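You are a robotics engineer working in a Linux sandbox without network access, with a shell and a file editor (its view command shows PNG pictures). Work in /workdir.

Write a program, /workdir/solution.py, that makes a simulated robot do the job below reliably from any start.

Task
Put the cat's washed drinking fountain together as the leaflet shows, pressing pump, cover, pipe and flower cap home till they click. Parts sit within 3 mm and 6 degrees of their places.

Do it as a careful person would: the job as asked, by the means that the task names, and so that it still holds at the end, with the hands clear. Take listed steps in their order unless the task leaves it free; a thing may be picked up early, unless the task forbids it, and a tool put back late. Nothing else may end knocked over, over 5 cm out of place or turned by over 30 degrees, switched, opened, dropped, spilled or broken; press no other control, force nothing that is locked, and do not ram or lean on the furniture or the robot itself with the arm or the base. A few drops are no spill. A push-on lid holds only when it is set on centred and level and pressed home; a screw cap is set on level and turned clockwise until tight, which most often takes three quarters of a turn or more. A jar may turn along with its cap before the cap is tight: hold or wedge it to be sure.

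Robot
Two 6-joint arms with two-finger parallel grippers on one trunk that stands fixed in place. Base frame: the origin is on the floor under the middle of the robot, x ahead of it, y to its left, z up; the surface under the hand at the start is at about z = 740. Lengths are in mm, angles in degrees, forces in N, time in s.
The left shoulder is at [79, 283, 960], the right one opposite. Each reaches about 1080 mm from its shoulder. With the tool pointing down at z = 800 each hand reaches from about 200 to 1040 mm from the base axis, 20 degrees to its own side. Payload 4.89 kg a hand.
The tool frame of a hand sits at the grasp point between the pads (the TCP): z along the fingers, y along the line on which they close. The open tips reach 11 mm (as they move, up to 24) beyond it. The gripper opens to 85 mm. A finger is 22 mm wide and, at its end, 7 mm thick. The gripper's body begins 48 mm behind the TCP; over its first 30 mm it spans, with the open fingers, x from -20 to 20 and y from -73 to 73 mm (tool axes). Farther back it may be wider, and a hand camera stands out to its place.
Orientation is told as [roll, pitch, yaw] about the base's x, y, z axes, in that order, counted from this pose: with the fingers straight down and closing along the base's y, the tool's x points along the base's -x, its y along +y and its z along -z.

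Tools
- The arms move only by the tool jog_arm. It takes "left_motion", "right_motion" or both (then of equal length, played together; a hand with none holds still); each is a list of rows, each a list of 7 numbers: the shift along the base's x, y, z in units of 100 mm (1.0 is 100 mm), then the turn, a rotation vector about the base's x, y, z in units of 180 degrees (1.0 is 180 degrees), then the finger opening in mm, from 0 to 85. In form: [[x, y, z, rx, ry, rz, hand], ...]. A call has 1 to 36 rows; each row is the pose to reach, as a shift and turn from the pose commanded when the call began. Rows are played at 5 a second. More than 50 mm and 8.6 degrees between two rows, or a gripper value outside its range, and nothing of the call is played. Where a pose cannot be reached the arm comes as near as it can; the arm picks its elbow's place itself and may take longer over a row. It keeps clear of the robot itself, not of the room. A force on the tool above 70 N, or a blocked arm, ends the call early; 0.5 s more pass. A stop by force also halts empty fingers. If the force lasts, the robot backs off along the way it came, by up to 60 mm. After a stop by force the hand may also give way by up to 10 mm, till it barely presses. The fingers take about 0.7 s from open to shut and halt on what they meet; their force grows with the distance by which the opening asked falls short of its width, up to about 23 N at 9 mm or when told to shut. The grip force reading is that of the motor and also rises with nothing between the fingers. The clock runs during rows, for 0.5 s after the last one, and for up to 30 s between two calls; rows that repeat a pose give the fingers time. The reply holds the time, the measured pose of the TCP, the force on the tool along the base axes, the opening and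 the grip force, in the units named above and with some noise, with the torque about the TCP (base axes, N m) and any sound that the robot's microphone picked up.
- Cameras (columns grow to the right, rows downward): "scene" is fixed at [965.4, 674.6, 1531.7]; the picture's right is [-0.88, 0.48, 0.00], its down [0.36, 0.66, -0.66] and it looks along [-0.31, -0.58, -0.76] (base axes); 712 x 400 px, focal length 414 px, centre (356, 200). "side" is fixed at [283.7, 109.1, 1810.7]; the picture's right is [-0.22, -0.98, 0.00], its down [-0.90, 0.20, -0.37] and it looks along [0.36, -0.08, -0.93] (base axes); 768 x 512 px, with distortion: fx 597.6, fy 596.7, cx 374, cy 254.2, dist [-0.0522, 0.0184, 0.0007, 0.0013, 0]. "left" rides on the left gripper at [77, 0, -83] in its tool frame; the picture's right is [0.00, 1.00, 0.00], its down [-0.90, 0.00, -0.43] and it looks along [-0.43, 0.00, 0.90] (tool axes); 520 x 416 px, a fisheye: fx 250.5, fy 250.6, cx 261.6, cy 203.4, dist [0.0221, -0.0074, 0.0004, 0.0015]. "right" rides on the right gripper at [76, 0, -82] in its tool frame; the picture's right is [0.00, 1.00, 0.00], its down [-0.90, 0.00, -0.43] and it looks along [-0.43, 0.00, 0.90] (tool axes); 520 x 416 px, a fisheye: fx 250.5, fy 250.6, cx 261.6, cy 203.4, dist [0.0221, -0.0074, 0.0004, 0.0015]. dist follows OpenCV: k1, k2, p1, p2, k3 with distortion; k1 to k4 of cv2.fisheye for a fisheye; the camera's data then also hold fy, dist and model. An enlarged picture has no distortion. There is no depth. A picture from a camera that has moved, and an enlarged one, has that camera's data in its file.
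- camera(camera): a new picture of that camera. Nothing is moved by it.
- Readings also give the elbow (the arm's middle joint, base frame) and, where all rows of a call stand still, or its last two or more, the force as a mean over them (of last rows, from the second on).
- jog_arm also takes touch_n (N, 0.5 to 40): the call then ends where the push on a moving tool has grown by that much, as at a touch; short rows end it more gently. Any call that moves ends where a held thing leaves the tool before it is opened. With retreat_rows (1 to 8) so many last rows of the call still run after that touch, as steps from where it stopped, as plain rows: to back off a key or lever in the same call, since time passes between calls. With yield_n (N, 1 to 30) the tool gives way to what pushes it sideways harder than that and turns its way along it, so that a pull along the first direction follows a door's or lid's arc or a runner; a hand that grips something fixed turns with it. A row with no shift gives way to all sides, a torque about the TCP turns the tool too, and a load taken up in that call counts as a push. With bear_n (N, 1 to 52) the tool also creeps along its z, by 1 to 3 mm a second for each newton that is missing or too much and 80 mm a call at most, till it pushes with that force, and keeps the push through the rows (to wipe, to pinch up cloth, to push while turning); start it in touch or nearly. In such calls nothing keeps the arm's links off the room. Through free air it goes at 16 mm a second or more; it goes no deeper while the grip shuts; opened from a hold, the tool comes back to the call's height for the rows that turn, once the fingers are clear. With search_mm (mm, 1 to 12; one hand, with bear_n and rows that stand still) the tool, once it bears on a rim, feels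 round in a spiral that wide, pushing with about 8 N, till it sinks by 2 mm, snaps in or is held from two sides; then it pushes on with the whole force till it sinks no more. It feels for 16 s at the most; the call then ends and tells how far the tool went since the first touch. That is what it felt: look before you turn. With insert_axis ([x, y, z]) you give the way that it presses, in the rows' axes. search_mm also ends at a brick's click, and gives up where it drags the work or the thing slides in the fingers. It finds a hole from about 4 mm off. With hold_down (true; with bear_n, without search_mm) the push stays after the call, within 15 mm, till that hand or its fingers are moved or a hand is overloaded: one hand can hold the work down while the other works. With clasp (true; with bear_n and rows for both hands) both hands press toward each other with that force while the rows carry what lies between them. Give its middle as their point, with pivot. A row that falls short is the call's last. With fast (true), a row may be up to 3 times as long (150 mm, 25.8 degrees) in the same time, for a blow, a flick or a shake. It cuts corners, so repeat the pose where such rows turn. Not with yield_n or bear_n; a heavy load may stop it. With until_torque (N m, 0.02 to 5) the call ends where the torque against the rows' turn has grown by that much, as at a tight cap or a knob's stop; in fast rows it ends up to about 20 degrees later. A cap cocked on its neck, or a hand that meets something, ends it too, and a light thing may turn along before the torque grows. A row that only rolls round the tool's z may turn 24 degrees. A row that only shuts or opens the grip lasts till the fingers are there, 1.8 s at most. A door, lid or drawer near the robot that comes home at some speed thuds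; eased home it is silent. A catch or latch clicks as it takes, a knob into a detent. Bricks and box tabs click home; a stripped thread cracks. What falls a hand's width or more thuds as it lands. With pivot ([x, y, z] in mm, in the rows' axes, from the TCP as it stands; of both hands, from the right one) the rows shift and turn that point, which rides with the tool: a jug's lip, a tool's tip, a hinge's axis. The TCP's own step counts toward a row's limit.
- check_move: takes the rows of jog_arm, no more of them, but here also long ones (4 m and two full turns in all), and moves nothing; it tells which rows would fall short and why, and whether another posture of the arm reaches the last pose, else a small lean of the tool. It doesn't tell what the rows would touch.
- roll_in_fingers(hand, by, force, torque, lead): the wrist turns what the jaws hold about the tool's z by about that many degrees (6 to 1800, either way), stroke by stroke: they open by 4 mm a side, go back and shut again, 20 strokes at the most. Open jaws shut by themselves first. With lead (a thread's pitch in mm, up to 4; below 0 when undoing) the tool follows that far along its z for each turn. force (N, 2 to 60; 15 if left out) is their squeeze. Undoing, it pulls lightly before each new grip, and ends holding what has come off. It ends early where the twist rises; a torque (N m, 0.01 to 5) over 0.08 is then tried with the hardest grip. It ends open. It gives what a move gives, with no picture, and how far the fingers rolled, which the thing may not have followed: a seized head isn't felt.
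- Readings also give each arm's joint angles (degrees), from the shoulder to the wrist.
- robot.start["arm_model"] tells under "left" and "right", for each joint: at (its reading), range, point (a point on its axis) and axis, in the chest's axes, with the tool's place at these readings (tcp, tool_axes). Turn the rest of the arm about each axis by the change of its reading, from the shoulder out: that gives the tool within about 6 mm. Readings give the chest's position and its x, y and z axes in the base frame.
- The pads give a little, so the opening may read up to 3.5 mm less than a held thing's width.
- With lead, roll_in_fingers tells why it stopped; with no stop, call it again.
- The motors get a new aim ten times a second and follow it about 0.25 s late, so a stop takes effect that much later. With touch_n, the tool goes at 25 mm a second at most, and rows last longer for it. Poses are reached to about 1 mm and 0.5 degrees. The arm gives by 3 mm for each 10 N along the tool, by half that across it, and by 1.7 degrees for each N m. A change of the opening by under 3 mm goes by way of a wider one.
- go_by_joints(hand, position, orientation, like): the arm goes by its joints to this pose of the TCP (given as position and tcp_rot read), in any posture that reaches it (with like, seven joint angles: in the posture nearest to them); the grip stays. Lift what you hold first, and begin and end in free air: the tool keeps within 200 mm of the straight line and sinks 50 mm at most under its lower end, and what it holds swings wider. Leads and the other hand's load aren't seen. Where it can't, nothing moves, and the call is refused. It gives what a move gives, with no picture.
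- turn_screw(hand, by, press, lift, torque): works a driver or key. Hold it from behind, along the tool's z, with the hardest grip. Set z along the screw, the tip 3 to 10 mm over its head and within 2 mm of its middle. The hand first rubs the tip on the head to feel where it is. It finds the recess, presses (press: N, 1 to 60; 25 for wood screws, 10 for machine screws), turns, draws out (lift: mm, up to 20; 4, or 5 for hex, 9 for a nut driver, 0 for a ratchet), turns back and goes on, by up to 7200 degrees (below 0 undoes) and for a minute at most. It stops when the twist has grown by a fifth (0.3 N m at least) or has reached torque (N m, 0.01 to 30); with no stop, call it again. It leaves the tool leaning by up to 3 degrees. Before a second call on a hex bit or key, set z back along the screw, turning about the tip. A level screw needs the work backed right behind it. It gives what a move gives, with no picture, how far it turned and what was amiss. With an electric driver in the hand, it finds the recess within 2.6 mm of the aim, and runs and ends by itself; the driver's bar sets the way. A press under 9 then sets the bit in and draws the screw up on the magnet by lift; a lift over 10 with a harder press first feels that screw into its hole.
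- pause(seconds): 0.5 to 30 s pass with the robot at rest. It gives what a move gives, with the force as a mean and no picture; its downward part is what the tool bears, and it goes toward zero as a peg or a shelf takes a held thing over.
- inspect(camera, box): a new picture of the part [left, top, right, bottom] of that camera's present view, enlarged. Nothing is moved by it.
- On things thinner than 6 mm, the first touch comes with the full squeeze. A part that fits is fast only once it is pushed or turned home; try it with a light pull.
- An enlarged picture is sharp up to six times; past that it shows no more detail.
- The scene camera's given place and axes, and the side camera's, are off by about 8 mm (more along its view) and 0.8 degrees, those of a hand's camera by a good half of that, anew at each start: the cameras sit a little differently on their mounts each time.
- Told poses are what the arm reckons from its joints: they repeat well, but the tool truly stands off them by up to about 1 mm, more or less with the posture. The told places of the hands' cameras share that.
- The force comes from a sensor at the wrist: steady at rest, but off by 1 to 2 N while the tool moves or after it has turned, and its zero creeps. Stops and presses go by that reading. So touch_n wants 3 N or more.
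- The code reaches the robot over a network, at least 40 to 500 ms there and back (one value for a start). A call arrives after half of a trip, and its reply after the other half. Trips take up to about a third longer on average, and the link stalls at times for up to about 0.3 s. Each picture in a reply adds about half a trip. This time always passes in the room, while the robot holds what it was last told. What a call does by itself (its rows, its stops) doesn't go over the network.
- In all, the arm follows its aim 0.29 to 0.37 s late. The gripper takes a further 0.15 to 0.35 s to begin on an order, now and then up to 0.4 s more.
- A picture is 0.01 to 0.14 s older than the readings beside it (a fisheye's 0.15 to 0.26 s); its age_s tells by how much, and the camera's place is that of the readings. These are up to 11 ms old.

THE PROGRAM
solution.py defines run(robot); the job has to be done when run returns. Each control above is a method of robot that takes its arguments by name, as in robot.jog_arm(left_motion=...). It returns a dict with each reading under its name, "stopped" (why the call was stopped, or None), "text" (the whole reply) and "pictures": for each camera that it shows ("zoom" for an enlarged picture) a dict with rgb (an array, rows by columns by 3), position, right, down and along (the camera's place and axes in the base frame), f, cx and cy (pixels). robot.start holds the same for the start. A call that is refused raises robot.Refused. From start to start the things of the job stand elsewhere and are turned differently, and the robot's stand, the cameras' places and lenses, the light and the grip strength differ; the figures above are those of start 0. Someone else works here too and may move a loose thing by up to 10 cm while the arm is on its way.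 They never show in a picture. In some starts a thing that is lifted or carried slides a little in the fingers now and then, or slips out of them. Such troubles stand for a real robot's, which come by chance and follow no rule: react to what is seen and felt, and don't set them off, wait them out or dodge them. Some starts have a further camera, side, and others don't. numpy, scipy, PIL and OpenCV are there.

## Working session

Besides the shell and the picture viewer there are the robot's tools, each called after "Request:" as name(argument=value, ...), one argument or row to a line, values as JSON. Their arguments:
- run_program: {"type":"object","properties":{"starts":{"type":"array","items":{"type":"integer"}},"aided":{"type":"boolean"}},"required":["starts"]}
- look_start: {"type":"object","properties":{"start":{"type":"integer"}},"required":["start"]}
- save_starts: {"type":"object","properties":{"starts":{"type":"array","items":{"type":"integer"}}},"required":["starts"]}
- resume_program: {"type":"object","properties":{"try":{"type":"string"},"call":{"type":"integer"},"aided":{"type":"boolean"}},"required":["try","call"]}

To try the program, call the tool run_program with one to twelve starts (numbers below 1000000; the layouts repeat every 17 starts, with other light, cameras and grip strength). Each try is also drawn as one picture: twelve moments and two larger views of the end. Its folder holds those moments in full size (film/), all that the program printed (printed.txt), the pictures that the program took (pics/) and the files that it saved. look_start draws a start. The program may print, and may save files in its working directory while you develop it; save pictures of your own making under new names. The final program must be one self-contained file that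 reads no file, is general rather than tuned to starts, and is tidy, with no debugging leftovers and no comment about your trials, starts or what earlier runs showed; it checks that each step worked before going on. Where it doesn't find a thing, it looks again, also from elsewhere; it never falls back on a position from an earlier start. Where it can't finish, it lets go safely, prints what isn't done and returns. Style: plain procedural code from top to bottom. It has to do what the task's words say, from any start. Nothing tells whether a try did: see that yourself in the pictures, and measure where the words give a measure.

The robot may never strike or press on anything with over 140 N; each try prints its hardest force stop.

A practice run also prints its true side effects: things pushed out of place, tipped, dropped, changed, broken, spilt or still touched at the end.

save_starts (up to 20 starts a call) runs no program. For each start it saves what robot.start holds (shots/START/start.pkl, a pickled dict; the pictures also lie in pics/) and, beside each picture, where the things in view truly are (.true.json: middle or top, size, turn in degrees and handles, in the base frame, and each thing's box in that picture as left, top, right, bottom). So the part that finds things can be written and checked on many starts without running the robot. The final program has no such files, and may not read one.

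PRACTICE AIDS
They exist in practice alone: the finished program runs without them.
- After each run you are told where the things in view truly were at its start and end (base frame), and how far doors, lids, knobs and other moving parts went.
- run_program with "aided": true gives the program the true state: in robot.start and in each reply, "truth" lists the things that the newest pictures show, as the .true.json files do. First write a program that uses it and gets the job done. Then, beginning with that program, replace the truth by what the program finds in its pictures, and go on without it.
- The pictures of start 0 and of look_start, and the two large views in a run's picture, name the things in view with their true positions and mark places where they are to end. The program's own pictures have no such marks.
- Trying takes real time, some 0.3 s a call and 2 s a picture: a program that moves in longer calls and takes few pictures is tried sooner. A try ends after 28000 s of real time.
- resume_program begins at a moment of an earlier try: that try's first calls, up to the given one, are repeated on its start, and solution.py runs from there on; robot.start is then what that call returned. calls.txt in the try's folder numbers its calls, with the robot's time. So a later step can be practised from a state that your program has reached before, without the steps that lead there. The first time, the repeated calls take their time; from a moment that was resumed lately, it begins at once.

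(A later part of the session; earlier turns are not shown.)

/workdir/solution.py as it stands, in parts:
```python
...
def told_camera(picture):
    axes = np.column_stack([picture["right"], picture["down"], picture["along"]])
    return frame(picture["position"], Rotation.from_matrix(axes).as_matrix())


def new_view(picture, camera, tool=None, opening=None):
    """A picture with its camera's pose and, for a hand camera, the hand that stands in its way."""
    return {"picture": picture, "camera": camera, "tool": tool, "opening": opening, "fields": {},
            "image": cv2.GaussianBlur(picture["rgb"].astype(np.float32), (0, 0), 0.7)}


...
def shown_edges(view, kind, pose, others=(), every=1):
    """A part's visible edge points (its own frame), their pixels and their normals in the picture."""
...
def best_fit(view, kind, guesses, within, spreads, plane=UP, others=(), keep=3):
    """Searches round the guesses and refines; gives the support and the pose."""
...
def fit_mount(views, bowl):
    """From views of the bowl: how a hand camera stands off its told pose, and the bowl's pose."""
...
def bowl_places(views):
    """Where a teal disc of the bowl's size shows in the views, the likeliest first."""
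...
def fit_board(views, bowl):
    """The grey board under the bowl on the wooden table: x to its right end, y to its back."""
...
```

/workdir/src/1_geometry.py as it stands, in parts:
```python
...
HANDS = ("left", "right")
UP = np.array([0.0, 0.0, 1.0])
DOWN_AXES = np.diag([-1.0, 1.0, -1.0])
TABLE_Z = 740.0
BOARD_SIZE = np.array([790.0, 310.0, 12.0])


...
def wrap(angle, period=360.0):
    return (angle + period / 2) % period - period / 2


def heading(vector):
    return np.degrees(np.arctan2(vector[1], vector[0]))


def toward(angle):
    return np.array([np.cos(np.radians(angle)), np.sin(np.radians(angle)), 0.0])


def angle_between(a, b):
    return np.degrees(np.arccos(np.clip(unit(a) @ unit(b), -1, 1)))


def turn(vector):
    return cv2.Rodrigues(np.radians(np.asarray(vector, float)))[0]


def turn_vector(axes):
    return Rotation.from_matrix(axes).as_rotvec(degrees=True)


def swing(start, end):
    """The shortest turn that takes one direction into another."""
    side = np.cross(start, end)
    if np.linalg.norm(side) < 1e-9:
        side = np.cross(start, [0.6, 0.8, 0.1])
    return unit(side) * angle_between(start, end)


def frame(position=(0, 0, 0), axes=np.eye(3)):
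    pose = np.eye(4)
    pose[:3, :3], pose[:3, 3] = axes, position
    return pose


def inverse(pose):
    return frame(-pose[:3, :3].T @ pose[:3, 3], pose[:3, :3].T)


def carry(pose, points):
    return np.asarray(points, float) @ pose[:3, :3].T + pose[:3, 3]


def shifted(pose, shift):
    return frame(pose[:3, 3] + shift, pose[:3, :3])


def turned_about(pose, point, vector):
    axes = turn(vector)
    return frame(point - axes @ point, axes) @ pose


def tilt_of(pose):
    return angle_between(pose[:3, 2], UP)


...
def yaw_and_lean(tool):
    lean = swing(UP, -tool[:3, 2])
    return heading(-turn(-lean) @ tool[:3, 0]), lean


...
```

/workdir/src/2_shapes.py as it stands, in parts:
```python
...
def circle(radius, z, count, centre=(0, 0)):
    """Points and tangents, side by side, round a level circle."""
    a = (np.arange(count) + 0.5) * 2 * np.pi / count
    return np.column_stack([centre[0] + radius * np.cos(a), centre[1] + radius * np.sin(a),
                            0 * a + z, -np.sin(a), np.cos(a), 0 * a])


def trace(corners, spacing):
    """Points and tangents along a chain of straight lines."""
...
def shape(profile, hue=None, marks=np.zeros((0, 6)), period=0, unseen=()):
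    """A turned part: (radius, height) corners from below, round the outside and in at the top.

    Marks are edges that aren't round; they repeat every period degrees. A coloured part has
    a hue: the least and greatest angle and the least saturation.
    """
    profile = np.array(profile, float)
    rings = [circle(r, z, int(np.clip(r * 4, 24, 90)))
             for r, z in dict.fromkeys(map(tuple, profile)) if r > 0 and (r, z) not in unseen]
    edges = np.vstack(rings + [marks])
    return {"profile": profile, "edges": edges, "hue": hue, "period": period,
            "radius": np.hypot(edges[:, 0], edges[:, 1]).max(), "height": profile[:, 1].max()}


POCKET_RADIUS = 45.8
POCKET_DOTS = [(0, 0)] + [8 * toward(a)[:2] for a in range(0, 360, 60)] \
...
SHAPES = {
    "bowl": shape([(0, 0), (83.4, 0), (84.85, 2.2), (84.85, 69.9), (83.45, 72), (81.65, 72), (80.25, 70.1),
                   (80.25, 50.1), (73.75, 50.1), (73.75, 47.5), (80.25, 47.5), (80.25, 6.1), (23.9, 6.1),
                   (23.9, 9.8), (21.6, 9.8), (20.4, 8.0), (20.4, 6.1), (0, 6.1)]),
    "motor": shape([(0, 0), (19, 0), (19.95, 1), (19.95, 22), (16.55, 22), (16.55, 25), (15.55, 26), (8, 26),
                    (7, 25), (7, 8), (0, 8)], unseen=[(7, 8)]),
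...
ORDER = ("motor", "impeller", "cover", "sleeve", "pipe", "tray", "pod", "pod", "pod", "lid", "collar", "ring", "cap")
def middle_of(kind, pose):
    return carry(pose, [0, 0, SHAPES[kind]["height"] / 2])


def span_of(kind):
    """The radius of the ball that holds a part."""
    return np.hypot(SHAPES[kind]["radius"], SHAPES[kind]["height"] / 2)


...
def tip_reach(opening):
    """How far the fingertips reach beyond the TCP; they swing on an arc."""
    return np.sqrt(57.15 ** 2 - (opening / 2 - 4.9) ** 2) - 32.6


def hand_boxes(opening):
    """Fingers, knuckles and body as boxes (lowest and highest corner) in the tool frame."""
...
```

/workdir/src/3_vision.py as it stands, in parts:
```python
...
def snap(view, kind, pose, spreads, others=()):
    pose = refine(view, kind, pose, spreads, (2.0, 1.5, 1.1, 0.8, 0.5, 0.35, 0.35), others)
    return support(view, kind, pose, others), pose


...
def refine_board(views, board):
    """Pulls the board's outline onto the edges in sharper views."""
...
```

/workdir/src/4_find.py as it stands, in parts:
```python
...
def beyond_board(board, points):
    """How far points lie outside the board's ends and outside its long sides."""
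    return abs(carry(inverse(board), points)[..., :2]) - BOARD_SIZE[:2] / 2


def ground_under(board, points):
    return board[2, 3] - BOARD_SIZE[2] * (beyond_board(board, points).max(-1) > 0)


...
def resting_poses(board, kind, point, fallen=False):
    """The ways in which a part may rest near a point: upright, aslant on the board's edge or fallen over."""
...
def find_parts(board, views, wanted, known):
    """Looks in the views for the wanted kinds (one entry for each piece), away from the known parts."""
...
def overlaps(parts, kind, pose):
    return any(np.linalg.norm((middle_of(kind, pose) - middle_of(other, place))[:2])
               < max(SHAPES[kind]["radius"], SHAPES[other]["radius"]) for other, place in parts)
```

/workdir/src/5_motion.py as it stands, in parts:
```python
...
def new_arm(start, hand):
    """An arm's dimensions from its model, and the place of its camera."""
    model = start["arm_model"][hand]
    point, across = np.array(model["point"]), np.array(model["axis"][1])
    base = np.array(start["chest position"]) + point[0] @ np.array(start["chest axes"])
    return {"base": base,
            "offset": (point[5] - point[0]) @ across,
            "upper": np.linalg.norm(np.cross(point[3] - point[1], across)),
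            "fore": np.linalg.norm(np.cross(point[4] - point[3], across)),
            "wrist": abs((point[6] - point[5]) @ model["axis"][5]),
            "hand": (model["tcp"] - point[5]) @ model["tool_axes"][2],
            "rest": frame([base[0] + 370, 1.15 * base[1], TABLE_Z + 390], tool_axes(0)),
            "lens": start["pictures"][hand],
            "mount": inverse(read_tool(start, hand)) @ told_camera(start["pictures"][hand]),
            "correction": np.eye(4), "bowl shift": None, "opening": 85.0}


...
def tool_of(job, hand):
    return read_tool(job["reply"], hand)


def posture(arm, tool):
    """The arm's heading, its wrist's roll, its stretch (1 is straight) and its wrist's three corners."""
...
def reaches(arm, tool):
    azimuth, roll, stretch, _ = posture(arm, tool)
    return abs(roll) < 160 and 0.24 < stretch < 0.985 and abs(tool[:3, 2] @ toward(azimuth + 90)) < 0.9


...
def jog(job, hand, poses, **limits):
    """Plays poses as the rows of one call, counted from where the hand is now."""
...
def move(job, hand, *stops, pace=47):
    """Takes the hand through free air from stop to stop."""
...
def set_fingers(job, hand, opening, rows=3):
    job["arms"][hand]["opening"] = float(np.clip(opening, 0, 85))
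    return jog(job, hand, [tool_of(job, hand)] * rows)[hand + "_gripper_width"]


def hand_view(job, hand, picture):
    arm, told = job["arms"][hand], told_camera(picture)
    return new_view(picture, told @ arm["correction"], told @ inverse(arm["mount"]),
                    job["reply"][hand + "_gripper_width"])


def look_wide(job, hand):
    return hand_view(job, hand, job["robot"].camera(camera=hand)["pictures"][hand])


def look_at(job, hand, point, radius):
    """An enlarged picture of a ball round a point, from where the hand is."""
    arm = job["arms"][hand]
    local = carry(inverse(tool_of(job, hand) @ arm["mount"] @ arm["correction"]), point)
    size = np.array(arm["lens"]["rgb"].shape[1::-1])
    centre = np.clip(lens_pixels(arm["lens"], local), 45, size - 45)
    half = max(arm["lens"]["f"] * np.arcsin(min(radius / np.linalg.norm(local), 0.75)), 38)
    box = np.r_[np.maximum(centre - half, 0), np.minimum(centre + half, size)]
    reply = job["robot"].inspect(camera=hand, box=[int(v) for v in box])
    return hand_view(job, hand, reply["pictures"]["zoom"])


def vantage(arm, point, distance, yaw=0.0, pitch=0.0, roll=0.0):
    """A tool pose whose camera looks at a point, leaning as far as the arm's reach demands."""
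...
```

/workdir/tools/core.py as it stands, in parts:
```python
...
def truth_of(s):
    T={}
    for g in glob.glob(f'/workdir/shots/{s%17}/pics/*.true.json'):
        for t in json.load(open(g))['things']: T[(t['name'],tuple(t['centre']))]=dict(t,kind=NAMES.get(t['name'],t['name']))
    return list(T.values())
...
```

```bash
cd /workdir; python - <<'E'
s=open('src/2_shapes.py').read()
old=s[s.index('    return {"profile": profile'):s.index('POCKET_RADIUS =')]
new='''    walls = [circle(r, z, int(4 + 1.3 * r)) for r, _, z, *_ in trace([(r, 0, z) for r, z in profile], 4.5)]
    return {"profile": profile, "edges": edges, "skin": np.vstack(walls + [edges])[:, :3], "hue": hue,
            "period": period, "radius": np.hypot(edges[:, 0], edges[:, 1]).max(), "height": profile[:, 1].max()}


'''
s=s.replace(old,new)
open('src/2_shapes.py','w').write(s)
s=open('src/5_motion.py').read()
s=s.replace('''"correction": np.eye(4), "bowl shift": None, "opening": 85.0}''','''"correction": np.eye(4), "opening": 85.0}''')
s=s.replace('''    return hand_view(job, hand, reply["pictures"]["zoom"])''','''    return dict(hand_view(job, hand, reply["pictures"]["zoom"]), aim=point)''')
s+='''

def raised(tool):
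    return shifted(tool, max(TRAVEL_Z - tool[2, 3], 0) * UP)


def park(job, hand):
    here, rest = tool_of(job, hand), job["arms"][hand]["rest"]
    if np.linalg.norm(here[:3, 3] - rest[:3, 3]) > 20:
        move(job, hand, raised(here), rest)


def travel(job, hand, *stops):
    """Parks the other hand, and goes up and over everything to the stops."""
    park(job, HANDS[hand == "left"])
    here = tool_of(job, hand)
    ends = [raised(pose) for pose in (here, stops[0]) if pose[2, 3] < TRAVEL_Z - 5]
    move(job, hand, *ends, *stops)


def settle(job, hand, goal):
    """Goes the last short way to a pose, until the readings agree with it."""
    for _ in range(3):
        here = tool_of(job, hand)
        if np.linalg.norm(here[:3, 3] - goal[:3, 3]) < 0.2 and np.linalg.norm(here[:3, :3] - goal[:3, :3]) < 0.004:
            break
        move(job, hand, goal, pace=15)


def feel_along(job, hand, way, distances, force):
    """Goes through those distances along a way; tells whether it met something."""
    here = tool_of(job, hand)
    return bool(jog(job, hand, [shifted(here, way * distance) for distance in distances], touch_n=force)["stopped"])
'''
open('src/5_motion.py','w').write(s)
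s=open('src/1_geometry.py').read()
s=s.replace("TABLE_Z = 740.0\n","TABLE_Z = 740.0\nTRAVEL_Z = TABLE_Z + 200\n")
open('src/1_geometry.py','w').write(s)
E
cat > src/6_plan.py <<'E'

# ---------------------------------------------------------------- choosing a grip

# Width where it is held; height of the fingertips over its foot.
GRIPS = {"motor": (39.9, 8), "impeller": (21.9, 17.5), "cover": (39.7, 3), "sleeve": (58.7, 10), "pipe": (18, 52),
         "tray": (27.9, 10), "pod": (45.8, 6.5), "lid": (29.9, 11), "collar": (26, 4), "ring": (26, 4),
         "cap": (25.9, 2.5)}
CAMERA_BOXES = np.array([[(0, -14, -135), (62, 14, -88)], [(56, -21, -122), (102, 21, -70)]])


def grip_pose(kind, yaw, pitch):
    """The tool in a part's frame, pitched about the line on which the fingers close."""
    width, height = GRIPS[kind]
    axes = turn([0, 0, yaw]) @ turn([0, pitch, 0]) @ DOWN_AXES
    aside = -np.clip(pitch / 3, -6, 6)
    rise = (11 - abs(aside)) * abs(np.sin(np.radians(pitch)))
    return frame((height + rise) * UP - axes @ [aside, 0, tip_reach(width)], axes)


def skin_of(parts, near):
    """Points all over those of the parts that are near a point."""
    points = np.vstack([carry(pose, SHAPES[kind]["skin"]) for kind, pose in parts] + [np.zeros((0, 3))])
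    return points[np.linalg.norm(points - near, axis=1) < 190]


def gap_to(points, tool, boxes):
    """The least gap between points and the hand, on its way in along its own axis."""
    local = carry(inverse(tool), points)
    beyond = np.maximum(np.maximum(boxes[:, None, 0] - local, local - boxes[:, None, 1]) * [1, 1, 0],
                        (local - boxes[:, None, 1]) * [0, 0, 1]).clip(0)
    return np.linalg.norm(beyond, axis=-1).min(initial=50)


def crowding(job, hand, tool, openings, own, others):
    """A cost for how near the hand comes to the part it takes, other parts, the ground, leaflet and robot."""
    board = job["board"]
    boxes = np.concatenate([hand_boxes(opening) for opening in openings] + [CAMERA_BOXES])
    corners = carry(tool, np.concatenate([np.where(pick, boxes[:, 0], boxes[:, 1]) for pick in np.ndindex(2, 2, 2)]))
    wrist = posture(job["arms"][hand], tool)[3]
    outer = np.vstack([corners, wrist - 55 * UP + 30 * board[:3, 1], wrist + 60 * board[:3, 1]])
    behind = carry(inverse(board), outer)
    leaflet = 160 + 0.35 * behind[:, 2] - behind[:, 1]
    leaflet = np.maximum(leaflet + max(carry(inverse(board), tool[:3, 3])[1] - 115, 0), behind[:, 2] - 275).min()
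    robot = np.maximum(outer[:, 0] - 175, outer[:, 2] - TABLE_Z - 100).min()
    ground = min((outer[:, 2] - ground_under(board, outer)).min(), gap_to(job["rim"], tool, boxes))
    gap = gap_to(others, tool, boxes)
    if min(leaflet, robot) < 0 or ground < 1.2 or gap < 1 or gap_to(own, tool, hand_boxes(openings[0])) < 0.7:
        return np.inf
    return 3 * max(7 - gap, 0) + 2 * max(2.5 - ground, 0) + 0.2 * max(25 - leaflet, 0)


def strain(arm, *tools):
    """A cost for poses near the ends of an arm's reach."""
    if not all(reaches(arm, tool) for tool in tools):
        return np.inf
    _, rolls, stretches, _ = zip(*(posture(arm, tool) for tool in tools))
    return 200 * max(max(stretches) - 0.94, 0) + 100 * max(0.3 - min(stretches), 0) + 0.02 * max(np.abs(rolls))


def hover_over(grasp):
    back = -grasp[:3, 2]
    return shifted(grasp, back * max((TRAVEL_Z - grasp[2, 3]) / back[2], 60))


def best_setting(job, hand, kind, grip, seats, roll, others):
    """The cheapest way to set a gripped part on one of the seats: cost, tool pose and opening to let go."""
    arm, width = job["arms"][hand], GRIPS[kind][0]
    tools = [seat @ grip for seat in seats]
    costs = [strain(arm, tool, raised(tool)) + 0.02 * abs(posture(arm, tool)[1] - roll) for tool in tools]
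    best = (np.inf, None, None)
    for i in np.argsort(costs):
        if costs[i] >= best[0]:
            break
        cost = costs[i] + crowding(job, hand, tools[i], (width + 9, width), np.zeros((0, 3)), others)
        best = min(best, (cost, tools[i], seats[i]), key=lambda option: option[0])
    return best


def plan_grip(job, kind, pose, seats, loose, pitches=range(-32, 33, 8)):
    """The hand, grasp and opening with which a part is best taken and brought to one of the seats."""
    width = GRIPS[kind][0]
    own, near = skin_of([(kind, pose)], pose[:3, 3]), skin_of(loose + job["built"], pose[:3, 3])
    round_seat = skin_of(loose + job["built"], seats[0][:3, 3])
    level_yaw = heading(np.cross(pose[2, :3], UP)) + 90 if tilt_of(pose) > 5 else 0
    options = []
    for hand, arm in job["arms"].items():
        for grip, pitch in ((grip_pose(kind, level_yaw + yaw, p), p) for yaw in range(0, 360, 15) for p in pitches):
            grasp = pose @ grip
            lean = angle_between(-grasp[:3, 2], UP)
            if arm["ready"] and lean < 62:
                cost = 0.5 * abs(pitch) + 0.25 * lean + strain(arm, grasp, raised(grasp), hover_over(grasp))
                options.append((cost + 3 * (hand != job["hand"]), hand, grip))
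    best = {"cost": np.inf}
    for cost, hand, grip in sorted(options, key=lambda option: option[0]):
        if cost >= best["cost"]:
            break
        grasp = pose @ grip
        extra, opening = min((crowding(job, hand, grasp, (width + play, width), own, near) + 14 - play, width + play)
                             for play in (14, 8))
        if cost + extra < best["cost"]:
            roll = posture(job["arms"][hand], grasp)[1]
            more, setting, seat = best_setting(job, hand, kind, grip, seats, roll, round_seat)
            if cost + extra + more < best["cost"]:
                best = {"cost": cost + extra + more, "hand": hand, "grasp": grasp, "opening": opening,
                        "setting": setting, "seat": seat}
    return best if best["cost"] < np.inf else None
E
cat > src/7_work.py <<'E'

# ---------------------------------------------------------------- taking bearings

# The part that it goes onto; heights of its foot over the board where the two meet and where it is home.
SEATS = {"motor": ("bowl", 9.8, 6), "impeller": ("motor", 32, 15), "cover": ("motor", 41, 28),
         "sleeve": ("cover", 44, 10), "pipe": ("cover", 55, 44), "tray": ("pipe", 128, 50), "pod": ("tray", 60, 53),
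         "lid": ("pipe", 128, 67), "collar": ("pipe", 128, 93), "ring": ("pipe", 128, 107), "cap": ("pipe", 128, 121)}
CLICKING = ("motor", "cover", "pipe", "cap")
IN_FINGERS = (4, 1, 4, 2, 8, 5)


def built(job, kind):
    return next(pose for name, pose in job["built"] if name == kind)


def calibrate(job, hand, bowl):
    """Learns how a hand's camera sits on its mount, from four sides of the bowl; gives the bowl's pose."""
    arm, views = job["arms"][hand], []
    for angles in ((-80, 0, 0), (0, 0, 20), (0, -10, -20), (80, 0, 0)):
        travel(job, hand, vantage(arm, middle_of("bowl", bowl), 280, *angles))
        view = look_at(job, hand, middle_of("bowl", bowl), 115)
        guesses = [shifted(bowl, rise * UP) for rise in (-8, -4, 0, 4, 8)]
        _, view["bowl"] = best_fit(view, "bowl", guesses, 35, (10, 10, 10, 1, 1, 1))
        bowl = frame(np.r_[view["bowl"][:2, 3], bowl[2, 3]])
        views.append(view)
    arm["correction"], bowl, quality = fit_mount(views, bowl)
    note('calibrated', hand, arm['correction'][:3, 3], turn_vector(arm['correction'][:3, :3]), bowl[:3, 3], quality)  #DBG
    arm["ready"] = True
    return bowl


def nearest_hand(job, point):
    return min(HANDS, key=lambda hand: np.linalg.norm(job["arms"][hand]["base"] - point))


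def look_over(job, hand, point):
    """Four sharp views of the table round a point."""
    travel(job, hand, vantage(job["arms"][hand], point, 400))
    return [look_at(job, hand, point + job["board"][:3, :2] @ (x, y), 145) for x in (-80, 80) for y in (-90, 90)]


def take_bearings(job):
    views = [hand_view(job, name, picture) if name in HANDS else new_view(picture, told_camera(picture))
             for name, picture in job["robot"].start["pictures"].items()]
    bowl = frame(bowl_places(views)[0])
    first = nearest_hand(job, bowl[:3, 3])
    views = []
    for hand in (first, HANDS[first == "left"]):
        bowl = calibrate(job, hand, bowl)
        if hand == first:
            travel(job, hand, vantage(job["arms"][hand], bowl[:3, 3] - [40, 0, 0], 430))
            job["board"] = fit_board([look_wide(job, hand)], bowl)[1]
        for x in (-320, 0, 320):
            point = carry(job["board"], [x, -20, 0])
            if hand == nearest_hand(job, point):
                views += look_over(job, hand, point)
        job["hand"] = hand
    job["board"] = refine_board(views, job["board"])
    x, y, _ = BOARD_SIZE / 2
    job["rim"] = carry(job["board"], trace([(x, y, 0), (-x, y, 0), (-x, -y, 0), (x, -y, 0), (x, y, 0)], 4.0)[:, :3])
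    job["built"] = [("bowl", frame(bowl[:3, 3], job["board"][:3, :3]))]
    job["loose"] = find_parts(job["board"], views, ORDER, job["built"])
    for view in views: snapshot(view, job['loose'], 'survey')  #DBG


# ---------------------------------------------------------------- taking a part

def follow(tool, old, new):
    """Moves a tool pose along with a part, leaving the part's spin aside."""
    return shifted(turned_about(tool, old[:3, 3], swing(old[:3, 2], new[:3, 2])), new[:3, 3] - old[:3, 3])


def look_at_loose(job, hand, kind, pose, others):
    """A close fit of a loose part near where it was seen, or None."""
    middle = middle_of(kind, pose)
    view = look_at(job, hand, middle, span_of(kind) + 18)
    guesses = [pose] + resting_poses(job["board"], kind, middle, tilt_of(pose) > 55)
    score, pose = best_fit(view, kind, guesses, 13, RESTING, others=others)
    if tilt_of(pose) < np.degrees(3.5 / SHAPES[kind]["radius"]):
        level = turned_about(pose, middle_of(kind, pose), swing(pose[:3, 2], UP))
        score, pose = snap(view, kind, level, (3, 3, 1.5, 0.1, 0.1, 5), others)
    note('loose', kind, round(score, 2), pose[:3, 3], round(tilt_of(pose), 1))  #DBG
    snapshot(view, [(kind, pose)], f'loose {kind} {score:.2f}')  #DBG
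    return pose if score > 0.36 else None


def look_in_hand(job, hand, kind, held):
    """The pose of the held part in the tool frame, or None where it isn't there."""
    view = look_at(job, hand, middle_of(kind, tool_of(job, hand) @ held), span_of(kind) + 9)
    view.update(camera=inverse(view["tool"]) @ view["camera"], tool=np.eye(4))
    pads = np.array([0, 0, tip_reach(GRIPS[kind][0]) - 4])
    guesses = [shifted(turned_about(held, pads, [0, pitch, 0]), [0, 0, slide])
               for pitch in (0, -5, 5, -11, 11, -18, 18) for slide in (0, -2.5, 2.5, 5)]
    score, seen = best_fit(view, kind, guesses, 7, IN_FINGERS)
    note('held', kind, round(score, 2), seen[:3, 3], 'moved', seen[:3, 3] - held[:3, 3], swing(held[:3, 2], seen[:3, 2]))  #DBG
    snapshot(view, [(kind, seen)], f'held {kind} {score:.2f}')  #DBG
    return seen if score > 0.3 else None


def holds(job, hand, kind):
    return -5 < job["reply"][hand + "_gripper_width"] - GRIPS[kind][0] < 3


def take(job, kind, pose, seats, loose):
    """Takes a loose part and lifts it; gives the plan, with the part's pose in the hand."""
    plan = plan_grip(job, kind, pose, seats, loose)
    hand, grasp = plan["hand"], plan["grasp"]
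    note('plan', kind, hand, round(plan['cost'], 1), 'lean', yaw_and_lean(grasp), 'set', yaw_and_lean(plan['setting']), plan['opening'])  #DBG
    job["hand"], job["arms"][hand]["opening"] = hand, 85.0
    for stage in ("far", "near"):
        if stage == "far":
            travel(job, hand, hover_over(grasp))
        else:
            job["arms"][hand]["opening"] = min(plan["opening"], 85)
            move(job, hand, shifted(grasp, -(SHAPES[kind]["height"] - GRIPS[kind][1] + 22) * grasp[:3, 2]))
        seen = look_at_loose(job, hand, kind, pose, loose + job["built"])
        grasp, pose = follow(grasp, pose, seen), seen
    way = grasp[:3, 2]
    distance = (grasp[:3, 3] - tool_of(job, hand)[:3, 3]) @ way
    settle(job, hand, shifted(grasp, -distance * way))
    if feel_along(job, hand, way, np.r_[np.arange(4, distance - 4, 4.5), distance + np.array([-3, -1, 0, 0])], 6):
        raise RuntimeError("touch on the way to the grip")
    plan["held"] = inverse(tool_of(job, hand)) @ pose
    width = set_fingers(job, hand, 0, 5)
    note('gripped', kind, width, job['reply'][hand + '_gripper_force'], 'miss', tool_of(job, hand)[:3, 3] - grasp[:3, 3])  #DBG
    here = tool_of(job, hand)
    move(job, hand, shifted(here, 20 * UP), pace=8)
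    move(job, hand, raised(here))
    plan["held"] = look_in_hand(job, hand, kind, plan["held"])
    return plan


# ---------------------------------------------------------------- putting a part in

def seats_for(job, kind):
    """The poses in which the next part of a kind is at home."""
    base = shifted(built(job, "bowl"), SEATS[kind][2] * UP)
    places = [base]
    if kind == "pod":
        places = [shifted(base, built(job, "tray")[:3, :3] @ toward(angle) * POCKET_RADIUS) for angle in (90, 210, 330)]
        places = [place for place in places if not overlaps([p for p in job["built"] if p[0] == "pod"], kind, place)]
    step = SHAPES[kind]["period"] if kind in ("tray", "collar", "ring") else 15
    return [place @ frame(axes=turn([0, 0, spin])) for place in places for spin in range(0, 360, step)]


def setting_for(tool, held, kind, seat):
    """The tool pose nearest to the given one that has the held part on the seat."""
    axes = (tool @ held)[:3, :3]
    axes = turn(swing(axes[:, 2], seat[:3, 2])) @ axes
    if kind in ("tray", "lid", "collar", "ring"):
        axes = axes @ turn([0, 0, wrap(heading(axes.T @ seat[:3, 0]), SHAPES[kind]["period"])])
    return frame(seat[:3, 3], axes) @ inverse(held)


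def sighting_pose(job, hand, kind, held, setting):
    """A pose near the way down from which the camera sees past the held part to its mate."""
    arm, mate = job["arms"][hand], SEATS[kind][0]
    top = max(carry(pose, SHAPES[name]["skin"])[:, 2].max() for name, pose in job["built"] + job["loose"])
    above = shifted(setting, (top + 14 - (setting @ held)[2, 3]) * UP)
    options = []
    for distance, angle in ((d, a) for d in np.array([0.5, 1, 1.3]) * (SHAPES[kind]["radius"] + 28)
                            for a in range(0, 360, 30)):
        tool = shifted(above, distance * toward(angle))
        if crowding(job, hand, tool, (GRIPS[kind][0],), *[np.zeros((0, 3))] * 2) + strain(arm, tool) < np.inf \
                and carry(inverse(job["board"]), tool[:3, 3])[1] + SHAPES[kind]["radius"] < 185:
            view = {"picture": arm["lens"], "camera": tool @ arm["mount"], "tool": tool, "opening": GRIPS[kind][0]}
            shares = [shown_edges(view, name, built(job, name), [(kind, tool @ held)], 3)[3] for name in (mate, "bowl")]
            options.append((min(shares[0], 0.95) + 0.5 * shares[1] - distance / 500, tool))
    return max(options, key=lambda option: option[0])[1]


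def sight_fountain(job, hand, mate, in_hand):
    """Corrects the poses of the built parts from a picture; gives the view."""
    large = "lid" if any(kind == "lid" for kind, _ in job["built"]) else "bowl"
    view = look_at(job, hand, middle_of(large, built(job, large)) + 20 * UP, 105)

    def others(kind):
        return [part for part in job["built"] + job["loose"] + in_hand if part[0] != kind]

    score, pose = best_fit(view, large, [built(job, large)], 8, (3, 3, 1.5, 0.15, 0.15, 1), others=others(large))
    shift = pose[:3, 3] - built(job, large)[:3, 3]
    note('sight', large, round(score, 2), shift, pose[:3, 3])  #DBG
    job["built"] = [(kind, shifted(place, shift)) for kind, place in job["built"]]
    if mate != large:
        score, pose = best_fit(view, mate, [built(job, mate)], 3, (1, 1, 0.15, 0.3, 0.3, 2), others=others(mate))
        note('mate', mate, round(score, 2), pose[:3, 3] - built(job, mate)[:3, 3], swing(UP, pose[:3, 2]))  #DBG
        job["built"] = [(kind, pose if kind == mate else place) for kind, place in job["built"]]
    snapshot(view, [(k, built(job, k)) for k in {large, mate}], f'sight {mate} {score:.2f}')  #DBG
    return view


def aim_for(job, kind, seat):
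    """The seat, centred on the mate's mouth as it was last seen."""
    mate = SEATS[kind][0]
    if kind == "pod":
        mouth = min((carry(built(job, mate), toward(angle) * POCKET_RADIUS) for angle in (90, 210, 330)),
                    key=lambda point: np.linalg.norm(point - seat[:3, 3]))
    else:
        mouth = carry(built(job, mate), SHAPES[mate]["height"] * UP * (mate != "bowl"))
    return frame(np.r_[mouth[:2], built(job, "bowl")[2, 3] + SEATS[kind][2]], seat[:3, :3])


def put_in(job, kind, plan):
    hand, held, seat = plan["hand"], plan["held"], plan["seat"]
    mate, entry, home = SEATS[kind]
    travel(job, hand, sighting_pose(job, hand, kind, held, setting_for(plan["setting"], held, kind, seat)))
    sight_fountain(job, hand, mate, [(kind, tool_of(job, hand) @ held)])
    seat = aim_for(job, kind, seat)
    depth = entry - home
    start = shifted(setting_for(tool_of(job, hand), held, kind, seat), (depth + 18) * UP)
    move(job, hand, shifted(start, max(tool_of(job, hand)[2, 3] - start[2, 3], 0) * UP), start)
    held = look_in_hand(job, hand, kind, held)
    settle(job, hand, shifted(setting_for(tool_of(job, hand), held, kind, seat), (depth + 3) * UP))

    def height():
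        return (tool_of(job, hand) @ held)[2, 3] - seat[2, 3]

    note('above', kind, (tool_of(job, hand) @ held)[:3, 3] - seat[:3, 3])  #DBG
    steps = np.r_[np.arange(1, 7), np.arange(9, depth - 1, 4.5), np.arange(max(depth, 7), depth + 6)]
    met = feel_along(job, hand, -UP, steps, 5)
    note('down', kind, met, round(height(), 2), (tool_of(job, hand) @ held)[:2, 3] - seat[:2, 3])  #DBG
    if kind in CLICKING:
        for force in (10, 18, 26, 34):
            jog(job, hand, [tool_of(job, hand)] * 8, bear_n=force)
            note('press', kind, force, round(height(), 2))  #DBG
            if "click" in job["reply"]["text"]:
                break
    set_fingers(job, hand, GRIPS[kind][0] + 9, 5)
    move(job, hand, raised(tool_of(job, hand)))
    set_fingers(job, hand, 85)
    view = look_at(job, hand, middle_of(kind, seat), span_of(kind) + 12)
    score, pose = best_fit(view, kind, [shifted(seat, z * UP) for z in (0, 3, 6)], 5, (1, 1, 3, 3, 3, 5), others=job["built"])
    note('placed', kind, round(score, 2), pose[:3, 3] - seat[:3, 3], round(tilt_of(pose), 1))  #DBG
    snapshot(view, [(kind, pose)], f'placed {kind} {score:.2f}')  #DBG
    job["built"].append((kind, seat))
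    checkpoint(job, kind)  #DBG


def run(robot):
    job = {"robot": robot, "reply": robot.start, "arms": {hand: new_arm(robot.start, hand) for hand in HANDS}}
    if not restore(job):  #DBG
        take_bearings(job)
        checkpoint(job, 'survey')  #DBG
    for kind in ORDER[len(job["built"]) - 1:]:
        pose = next(pose for name, pose in job["loose"] if name == kind)
        job["loose"] = [part for part in job["loose"] if part[1] is not pose]
        put_in(job, kind, take(job, kind, pose, seats_for(job, kind), job["loose"]))
    for hand in HANDS:
        park(job, hand)
E
sed -i 's/"correction": np.eye(4), "opening": 85.0}/"correction": np.eye(4), "ready": False, "opening": 85.0}/' src/5_motion.py
cat > src/hooks.py <<'E'


# ---------------------------------------------------------------- practice hooks (not in the final program)
import pickle, time, traceback, os, base64
np.set_printoptions(precision=2, suppress=True, linewidth=200)
_LOG = open('log.txt', 'w'); _STATE = {'t': 0, 'calls': 0, 'shots': [], 'truth': None}
_RESUME = None


def note(*a):
    if a[0] == 'cand': return
    print(f"[{_STATE['calls']} {_STATE['t']:.0f}s]", *[np.round(x, 2) if isinstance(x, float) else x for x in a], file=_LOG, flush=True)


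def snapshot(view, items, text):
    im = view['picture']['rgb'][:, :, ::-1].copy()
    for kind, pose in items:
        for u in shown_edges(view, kind, pose, every=3)[1]:
            cv2.circle(im, (int((u[0] - .5) * 16), int((u[1] - .5) * 16)), 14, (0, 0, 255), -1, cv2.LINE_AA, 4)
    text = f"{_STATE['calls']} {text}"
    cv2.putText(im, text, (4, 26), 0, 0.9, (0, 0, 0), 5); cv2.putText(im, text, (4, 26), 0, 0.9, (0, 255, 255), 2)
    n = len(_STATE['shots']); _STATE['shots'].append(text)
    cv2.imwrite(f"s{n:03d}_{text.split()[1]}.jpg", im, [1, 88])
    p = dict(view['picture']); p['rgb'] = cv2.imencode('.png', p['rgb'])[1]
    pickle.dump(({**{k: view.get(k) for k in ('camera', 'tool', 'opening', 'aim')}, 'picture': p}, items, text), open(f"s{n:03d}.pkl", 'wb'))


def checkpoint(job, name):
    keep = {k: v for k, v in job.items() if k not in ('robot', 'reply')}
    keep['arms'] = {h: {k: v for k, v in a.items() if k in ('correction', 'ready', 'opening')} for h, a in job['arms'].items()}
    pickle.dump(keep, open(f"ck_{_STATE['calls']}_{name}.pkl", 'wb'))
    note('checkpoint', name)
    if _STATE['truth']:
        B = [t for t in _STATE['truth'] if 'bowl' in t['name']]
        for t in _STATE['truth']:
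            if name in t['name'] or (name == 'survey' and 'bowl' in t['name']): note('  truth', t['name'], t['centre'], t['foot_top_z'], 'tilt', t['tilt'], 'yaw', t['yaw'], 'bowl', B and B[0]['centre'])


def restore(job):
    if _RESUME is None: return False
    keep = pickle.loads(base64.b64decode(_RESUME))
    for h, a in keep.pop('arms').items(): job['arms'][h].update(a)
    job.update(keep)
    return True


class _Spy:
    def __init__(self, robot): self._r = robot; self.start = robot.start; self.Refused = robot.Refused
    def __getattr__(self, name):
        def call(**kw):
            _STATE['calls'] += 1
            r = getattr(self._r, name)(**kw)
            _STATE['t'] = r.get('time', _STATE['t'])
            if r.get('truth'): _STATE['truth'] = r['truth']
            extra = {k: v for k, v in kw.items() if not k.endswith('_motion')}
            odd = {k: v for k, v in r.items() if not k.startswith(('left_', 'right_', 'chest')) and k not in ('time', 'text', 'pictures', 'truth', 'arm_model') and v}
            if name == 'jog_arm' and (extra or odd):
                h = 'left' if 'left_motion' in kw else 'right'
                note('   jog', extra, 'F', r[h + '_force'], 'w', r[h + '_gripper_width'], 'z', r[h + '_position'][2], odd)
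            return r
        return call


_run = run
def run(robot):
    t0 = time.process_time()
    try:
        _run(_Spy(robot))
    except Exception:
        note(traceback.format_exc()); print(traceback.format_exc()[-400:])
    print('sim', _STATE['t'], 'cpu', round(time.process_time() - t0), 'calls', _STATE['calls'])
E
cat > tools/build.sh <<'E'
#!/bin/bash
# build.sh [final | path/to/checkpoint.pkl]
cd /workdir
if [ "$1" = final ]; then python tools/final.py; exit; fi
cat src/[1-9]_*.py src/hooks.py > solution.py
if [ -n "$1" ]; then echo "_RESUME = '$(base64 -w0 $1)'" >> solution.py; fi
python -c "import ast;ast.parse(open('/workdir/solution.py').read())"
E
chmod +x tools/build.sh; tools/build.sh
cat >> tools/core.py <<'E'
def snapshot(*a): pass
def load_shot(f):
    v,items,text=pickle.load(open(f,'rb')); p=dict(v['picture']); p['rgb']=cv2.imdecode(p['rgb'],1)
    return dict(new_view(p,v['camera'],v['tool'],v['opening']),aim=v['aim']),items,text
E
cat > tools/t14.py <<'E'
from core import *
# offline planner test on all layouts, from the truth
def truth_job(s):
    st=pickle.load(open(f'/workdir/shots/{s}/start.pkl','rb')); T=truth_of(s)
    b=[t for t in T if t['kind']=='board'][0]; board=frame(np.r_[b['centre'][:2],752],turn([0,0,b['yaw']]))
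    job={'arms':{h:dict(new_arm(st,h),ready=True) for h in HANDS},'board':board,'hand':'right'}
    x,y,_=BOARD_SIZE/2
    job['rim']=carry(board, trace([(x, y, 0), (-x, y, 0), (-x, -y, 0), (x, -y, 0), (x, y, 0)], 4.0)[:, :3])
    bowl=[t for t in T if t['kind']=='bowl'][0]; job['built']=[('bowl',frame(np.r_[bowl['centre'][:2],752],board[:3,:3]))]
    job['loose']=[]
    for t in T:
        k=t['kind']
        if k in('board','bowl'): continue
        c=np.array(t['centre']); bb=beyond_board(board,c); ax=int(bb.argmax()); out=board[:3,ax]*np.sign(carry(inverse(board),c)[ax])
        R=turn(t['tilt']*np.cross(UP,out))@turn([0,0,t['yaw']])
        p=c-R[:,2]*SHAPES[k]['height']/2
        if t['tilt']: p[2]=740-(SHAPES[k]['edges'][:,:3]@R[2]).min()+(0 if k!='collar' else 0)
        else: p[2]=t['foot_top_z'][0]
        if k=='collar' and t['tilt']: p[2]=c[2]-6
        job['loose'].append((k,frame(p,R)))
    return job
if __name__=='__main__':
  for s in map(int,sys.argv[1].split(',')):
    job=truth_job(s); t0=time.time(); out=[]
    for kind in ORDER:
        pose=next(p for n,p in job['loose'] if n==kind); job['loose']=[q for q in job['loose'] if q[1] is not pose]
        seats=seats_for(job,kind); plan=plan_grip(job,kind,pose,seats,job['loose'])
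        if plan is None: out.append(f'{kind}:NONE'); job['built'].append((kind,seats[0])); continue
        job['hand']=plan['hand']; held=inverse(plan['grasp'])@pose
        sp=sighting_pose(job,plan['hand'],kind,held,plan['setting'])
        out.append(f"{kind}:{plan['hand'][0]}{plan['cost']:.0f} l{angle_between(-plan['grasp'][:3,2],UP):.0f} p{angle_between(-plan['setting'][:3,2],UP):.0f}")
        job['built'].append((kind,plan['seat']))
    print(s,f'{time.time()-t0:.0f}s',' | '.join(out),flush=True)
E
cd tools; timeout 500 python t14.py 0,7
```

```text
(no output)
```

```bash
cd /workdir/tools; cat > t15.py <<'E'
from t14 import *
import cProfile,pstats
job=truth_job(0); kind='motor'
pose=next(p for n,p in job['loose'] if n==kind); job['loose']=[q for q in job['loose'] if q[1] is not pose]
print(pose,{k:len(v['skin']) for k,v in SHAPES.items()})
arm=job['arms']['left']
g=pose@grip_pose(kind,0,0); print(g,posture(arm,g)[:3],strain(arm,g))
own, near = skin_of([(kind, pose)], pose[:3, 3]), skin_of(job['loose'] + job["built"], pose[:3, 3])
t0=time.time(); print(crowding(job,'left',g,(54,40),own,near),time.time()-t0,len(near))
for y in range(0,360,45):
  s=seats_for(job,kind)[0]@grip_pose(kind,y,0); print(y,crowding(job,'left',s,(49,40),np.zeros((0,3)),skin_of(job['built'],s[:3,3])), gap_to(skin_of(job['built'],s[:3,3]),s,hand_boxes(49)), gap_to(skin_of(job['built'],s[:3,3]),s,CAMERA_BOXES))
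E
timeout 100 python t15.py
```

```text
[[  0.12   0.99   0.   711.  ]
 [ -0.99   0.12   0.   162.  ]
 [  0.     0.     1.   752.  ]
 [  0.     0.     0.     1.  ]] {'bowl': 7518, 'motor': 920, 'impeller': 477, 'cover': 886, 'sleeve': 1360, 'pipe': 786, 'tray': 3550, 'pod': 778, 'lid': 3874, 'collar': 427, 'ring': 490, 'cap': 398}
[[ -0.12   0.99   0.   711.  ]
 [  0.99   0.12   0.   162.  ]
 [  0.     0.    -1.   782.53]
 [  0.     0.     0.     1.  ]] (np.float64(-10.580772087278438), np.float64(72.41922791272157), np.float64(0.7231278760698087)) 1.4483845582544315
0.0 0.011719226837158203 6647
0 8.35898027067443 5.680611628375389 34.532748888478295
45 8.35898027067443 5.680997256254645 34.532748888478295
90 8.35898027067443 5.682167854334105 34.532748888478295
135 8.35898027067443 5.680997256254648 34.532748888478295
180 8.35898027067443 5.680611628375389 34.532748888478295
225 8.35898027067443 5.680997256254645 34.532748888478295
270 8.35898027067443 5.682167854334099 34.532748888478295
315 8.35898027067443 5.680997256254649 34.532748888478295
```

```bash
cd /workdir; python - <<'E'
s=open('src/6_plan.py').read()
old=s[s.index("def gap_to("):s.index("def crowding(")]
new='''def gap_to(points, tool, boxes):
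    """The least gap, up to 8 mm, between points and the hand on its way in along its own axis."""
    local, gap = carry(inverse(tool), points).T, 8.0
    for low, high in boxes:
        x, y, z = local[:, local[2] < high[2] + gap]
        beyond = np.array([np.maximum(low[0] - x, x - high[0]), np.maximum(low[1] - y, y - high[1]), z - high[2]])
        gap = np.sqrt(np.square(beyond.clip(0)).sum(0).min(initial=gap ** 2))
    return gap


'''
s=s.replace(old,new)
old=s[s.index("def best_setting("):]
new='''def best_setting(job, hand, kind, grip, seats, roll, others):
    """The cheapest way to set a gripped part on one of the seats: cost, tool pose and seat."""
    arm, width = job["arms"][hand], GRIPS[kind][0]
    tools = [seat @ grip for seat in seats]
    costs = [strain(arm, tool, raised(tool)) + 0.02 * abs(posture(arm, tool)[1] - roll) for tool in tools]
    options = [(np.inf, None, None)]
    for i in np.argsort(costs):
        if costs[i] == np.inf or len(options) > 4:
            break
        cost = costs[i] + crowding(job, hand, tools[i], (width + 9, width), NO_POINTS, others)
        options += [(cost, tools[i], seats[i])] * bool(cost < np.inf)
    return min(options, key=lambda option: option[0])


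def plan_grip(job, kind, pose, seats, loose, pitches=range(-32, 33, 8)):
    """The hand, grasp and opening with which a part is best taken and brought to one of the seats."""
    width = GRIPS[kind][0]
    own, near = skin_of([(kind, pose)], pose[:3, 3]), skin_of(loose + job["built"], pose[:3, 3])
    round_seat = skin_of(loose + job["built"], seats[0][:3, 3])
    downhill = heading(pose[2, :3]) if tilt_of(pose) > 5 else 0
    grips = [(pitch, grip_pose(kind, downhill + yaw, pitch)) for yaw in range(0, 360, 15) for pitch in pitches]
    options = []
    for hand, arm in job["arms"].items():
        for pitch, grip in grips:
            grasp = pose @ grip
            lean = angle_between(-grasp[:3, 2], UP)
            if arm["ready"] and lean < 62:
                cost = 0.5 * abs(pitch) + 0.25 * lean + strain(arm, grasp, raised(grasp), hover_over(grasp))
                options.append((cost + 3 * (hand != job["hand"]), hand, grip))
    takes, best = [], np.inf
    for cost, hand, grip in sorted(options, key=lambda option: option[0]):
        if cost == np.inf or cost > best + 25:
            break
        for play in (14, 8):
            total = cost + 14 - play + crowding(job, hand, pose @ grip, (width + play, width), own, near)
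            takes += [(total, hand, grip, width + play)] * bool(total < np.inf)
            best = min(best, total)
            if total < cost + 6:
                break
    plans = []
    for cost, hand, grip, opening in sorted(takes, key=lambda take: take[0]):
        roll = posture(job["arms"][hand], pose @ grip)[1]
        more, setting, seat = best_setting(job, hand, kind, grip, seats, roll, round_seat)
        if more < np.inf:
            plans.append({"cost": cost + more, "hand": hand, "grasp": pose @ grip, "opening": opening,
                          "setting": setting, "seat": seat})
        if len(plans) > 9:
            break
    return min(plans, key=lambda plan: plan["cost"], default=None)
'''
s=s.replace(old,new)
s=s.replace("CAMERA_BOXES = ","NO_POINTS = np.zeros((0, 3))\nCAMERA_BOXES = ").replace("+ [np.zeros((0, 3))])","+ [NO_POINTS])")
open('src/6_plan.py','w').write(s)
s=open('src/7_work.py').read()
s=s.replace("*[np.zeros((0, 3))] * 2)","NO_POINTS, NO_POINTS)")
open('src/7_work.py','w').write(s)
E
cd tools; export OMP_NUM_THREADS=1 OPENBLAS_NUM_THREADS=1; (timeout 300 python t14.py 0 & timeout 300 python t14.py 7; wait)
```

```text
0 18s motor:l12 l0 p0 | impeller:NONE | cover:l22 l35 p0 | sleeve:l0 l0 p0 | pipe:l0 l0 p0 | tray:l15 l0 p0 | pod:l22 l20 p0 | pod:l18 l0 p0 | pod:l19 l0 p0 | lid:l3 l0 p0 | collar:l23 l13 p16 | ring:l9 l0 p0 | cap:l13 l0 p0Traceback (most recent call last):
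  File "/workdir/tools/t14.py", line 24, in <module>
    job=truth_job(s); t0=time.time(); out=[]
  File "/workdir/tools/t14.py", line 16, in truth_job
    p=c-R[:,2]*SHAPES[k]['height']/2
               ~~~~~~^^^
KeyError: 'leaflet'
```

```bash
cd /workdir; sed -i "s/if k in('board','bowl'): continue/if k in('board','bowl','leaflet'): continue/" tools/t14.py; sed -i 's/"impeller": ("motor", 32, 15)/"impeller": ("motor", 32, 16)/' src/7_work.py; tools/build.sh; cd tools; export OMP_NUM_THREADS=1 OPENBLAS_NUM_THREADS=1; (timeout 400 python t14.py 0,1,2,3,4,5,6,8 & timeout 400 python t14.py 7,9,10,11,12,13,14,15,16; wait)
```

```text
0 9s motor:l12 l0 p0 | impeller:l17 l0 p0 | cover:l22 l35 p0 | sleeve:l0 l0 p0 | pipe:l0 l0 p0 | tray:l15 l0 p0 | pod:l22 l20 p0 | pod:l18 l0 p0 | pod:l19 l0 p0 | lid:l3 l0 p0 | collar:l23 l13 p16 | ring:l9 l0 p0 | cap:l13 l0 p0
7 10s motor:l20 l0 p0 | impeller:NONE | cover:l23 l8 p8 | sleeve:l8 l0 p0 | pipe:l8 l0 p0 | tray:r13 l0 p0 | pod:r17 l0 p0 | pod:r18 l0 p0 | pod:l27 l8 p8 | lid:r6 l0 p0 | collar:r29 l24 p24 | ring:r11 l0 p0 | cap:r15 l0 p0
1 8s motor:l22 l17 p8 | impeller:l25 l0 p0 | cover:r25 l28 p0 | sleeve:r0 l0 p0 | pipe:r0 l0 p0 | tray:r17 l8 p8 | pod:l43 l32 p32 | pod:l36 l21 p24 | pod:r21 l0 p0 | lid:r3 l0 p0 | collar:r12 l0 p0 | ring:r11 l0 p0 | cap:l32 l33 p8
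9 10s motor:r9 l0 p0 | impeller:l29 l8 p8 | cover:l14 l0 p0 | sleeve:l1 l0 p0 | pipe:l0 l0 p0 | tray:l11 l0 p0 | pod:l18 l0 p0 | pod:l50 l32 p32 | pod:l30 l17 p8 | lid:l3 l0 p0 | collar:l11 l0 p0 | ring:l10 l0 p0 | cap:l13 l0 p0
2 8s motor:r8 l0 p0 | impeller:l20 l0 p0 | cover:l12 l0 p0 | sleeve:l0 l0 p0 | pipe:l0 l0 p0 | tray:l15 l0 p0 | pod:l18 l0 p0 | pod:l36 l16 p16 | pod:l19 l0 p0 | lid:l3 l0 p0 | collar:l10 l0 p0 | ring:r12 l0 p0 | cap:r13 l0 p0
10 8s motor:r9 l0 p0 | impeller:l20 l0 p0 | cover:l12 l0 p0 | sleeve:l1 l0 p0 | pipe:l0 l0 p0 | tray:l14 l8 p8 | pod:l18 l0 p0 | pod:l19 l0 p0 | pod:l23 l0 p0 | lid:l3 l0 p0 | collar:l30 l17 p24 | ring:l10 l0 p0 | cap:l15 l0 p0
3 9s motor:l13 l0 p0 | impeller:l17 l0 p0 | cover:l12 l0 p0 | sleeve:l0 l0 p0 | pipe:l0 l0 p0 | tray:l11 l0 p0 | pod:r27 l26 p0 | pod:l22 l0 p0 | pod:l19 l0 p0 | lid:l3 l0 p0 | collar:l13 l14 p0 | ring:l10 l0 p0 | cap:l18 l0 p0
11 10s motor:l21 l32 p0 | impeller:l17 l0 p0 | cover:l12 l0 p0 | sleeve:l0 l0 p0 | pipe:l0 l0 p0 | tray:l20 l16 p16 | pod:l22 l21 p0 | pod:l18 l0 p0 | pod:l19 l0 p0 | lid:l3 l0 p0 | collar:l32 l24 p24 | ring:l10 l0 p0 | cap:l14 l0 p0
4 8s motor:l19 l0 p0 | impeller:l24 l0 p0 | cover:l25 l17 p8 | sleeve:r3 l0 p0 | pipe:r0 l0 p0 | tray:r17 l8 p8 | pod:r17 l0 p0 | pod:l44 l24 p24 | pod:l28 l16 p16 | lid:r6 l0 p0 | collar:l26 l13 p16 | ring:r13 l0 p0 | cap:r14 l0 p0
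12 9s motor:r9 l0 p0 | impeller:r17 l0 p0 | cover:r12 l0 p0 | sleeve:r0 l0 p0 | pipe:r0 l0 p0 | tray:r14 l8 p8 | pod:l38 l24 p24 | pod:r29 l31 p0 | pod:l34 l8 p8 | lid:r6 l0 p0 | collar:l27 l16 p16 | ring:r12 l0 p0 | cap:r13 l0 p0
5 9s motor:r9 l0 p0 | impeller:r17 l0 p0 | cover:r15 l0 p0 | sleeve:r0 l0 p0 | pipe:r0 l0 p0 | tray:r16 l8 p8 | pod:l36 l15 p24 | pod:l39 l24 p24 | pod:l28 l16 p16 | lid:r6 l0 p0 | collar:l37 l32 p32 | ring:r13 l0 p0 | cap:r14 l0 p0
13 9s motor:l22 l8 p8 | impeller:l24 l0 p0 | cover:l24 l14 p8 | sleeve:l9 l0 p0 | pipe:l8 l0 p0 | tray:r19 l8 p8 | pod:l48 l32 p32 | pod:l22 l0 p0 | pod:r23 l0 p0 | lid:r3 l0 p0 | collar:l25 l6 p16 | ring:r13 l0 p0 | cap:r28 l43 p0
6 10s motor:r10 l0 p0 | impeller:r17 l0 p0 | cover:r12 l0 p0 | sleeve:r6 l23 p0 | pipe:r0 l0 p0 | tray:r14 l8 p8 | pod:l34 l16 p16 | pod:l23 l22 p0 | pod:l19 l0 p0 | lid:l3 l0 p0 | collar:l11 l0 p0 | ring:r13 l0 p0 | cap:l16 l0 p0
14 8s motor:l24 l19 p0 | impeller:l24 l0 p0 | cover:l25 l18 p8 | sleeve:l8 l0 p0 | pipe:l8 l0 p0 | tray:r13 l0 p0 | pod:l27 l8 p8 | pod:l21 l0 p0 | pod:l28 l16 p16 | lid:r6 l0 p0 | collar:l31 l24 p24 | ring:r18 l0 p0 | cap:r16 l0 p0
8 8s motor:r8 l0 p0 | impeller:r17 l0 p0 | cover:r12 l0 p0 | sleeve:r0 l0 p0 | pipe:r0 l0 p0 | tray:l27 l16 p16 | pod:l18 l0 p0 | pod:l19 l0 p0 | pod:l24 l0 p0 | lid:l3 l0 p0 | collar:l26 l18 p24 | ring:l10 l0 p0 | cap:l13 l0 p0
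15 10s motor:r9 l0 p0 | impeller:r17 l0 p0 | cover:r12 l0 p0 | sleeve:r0 l0 p0 | pipe:r0 l0 p0 | tray:l13 l0 p0 | pod:l17 l0 p0 | pod:l22 l18 p0 | pod:l19 l0 p0 | lid:l3 l0 p0 | collar:l10 l0 p0 | ring:l13 l0 p0 | cap:l13 l0 p0
16 9s motor:l26 l26 p0 | impeller:l24 l0 p0 | cover:l20 l0 p0 | sleeve:l8 l0 p0 | pipe:l8 l0 p0 | tray:l32 l32 p32 | pod:NONE | pod:l21 l0 p0 | pod:r26 l0 p0 | lid:r3 l0 p0 | collar:l30 l17 p24 | ring:r13 l0 p0 | cap:r14 l0 p0
```

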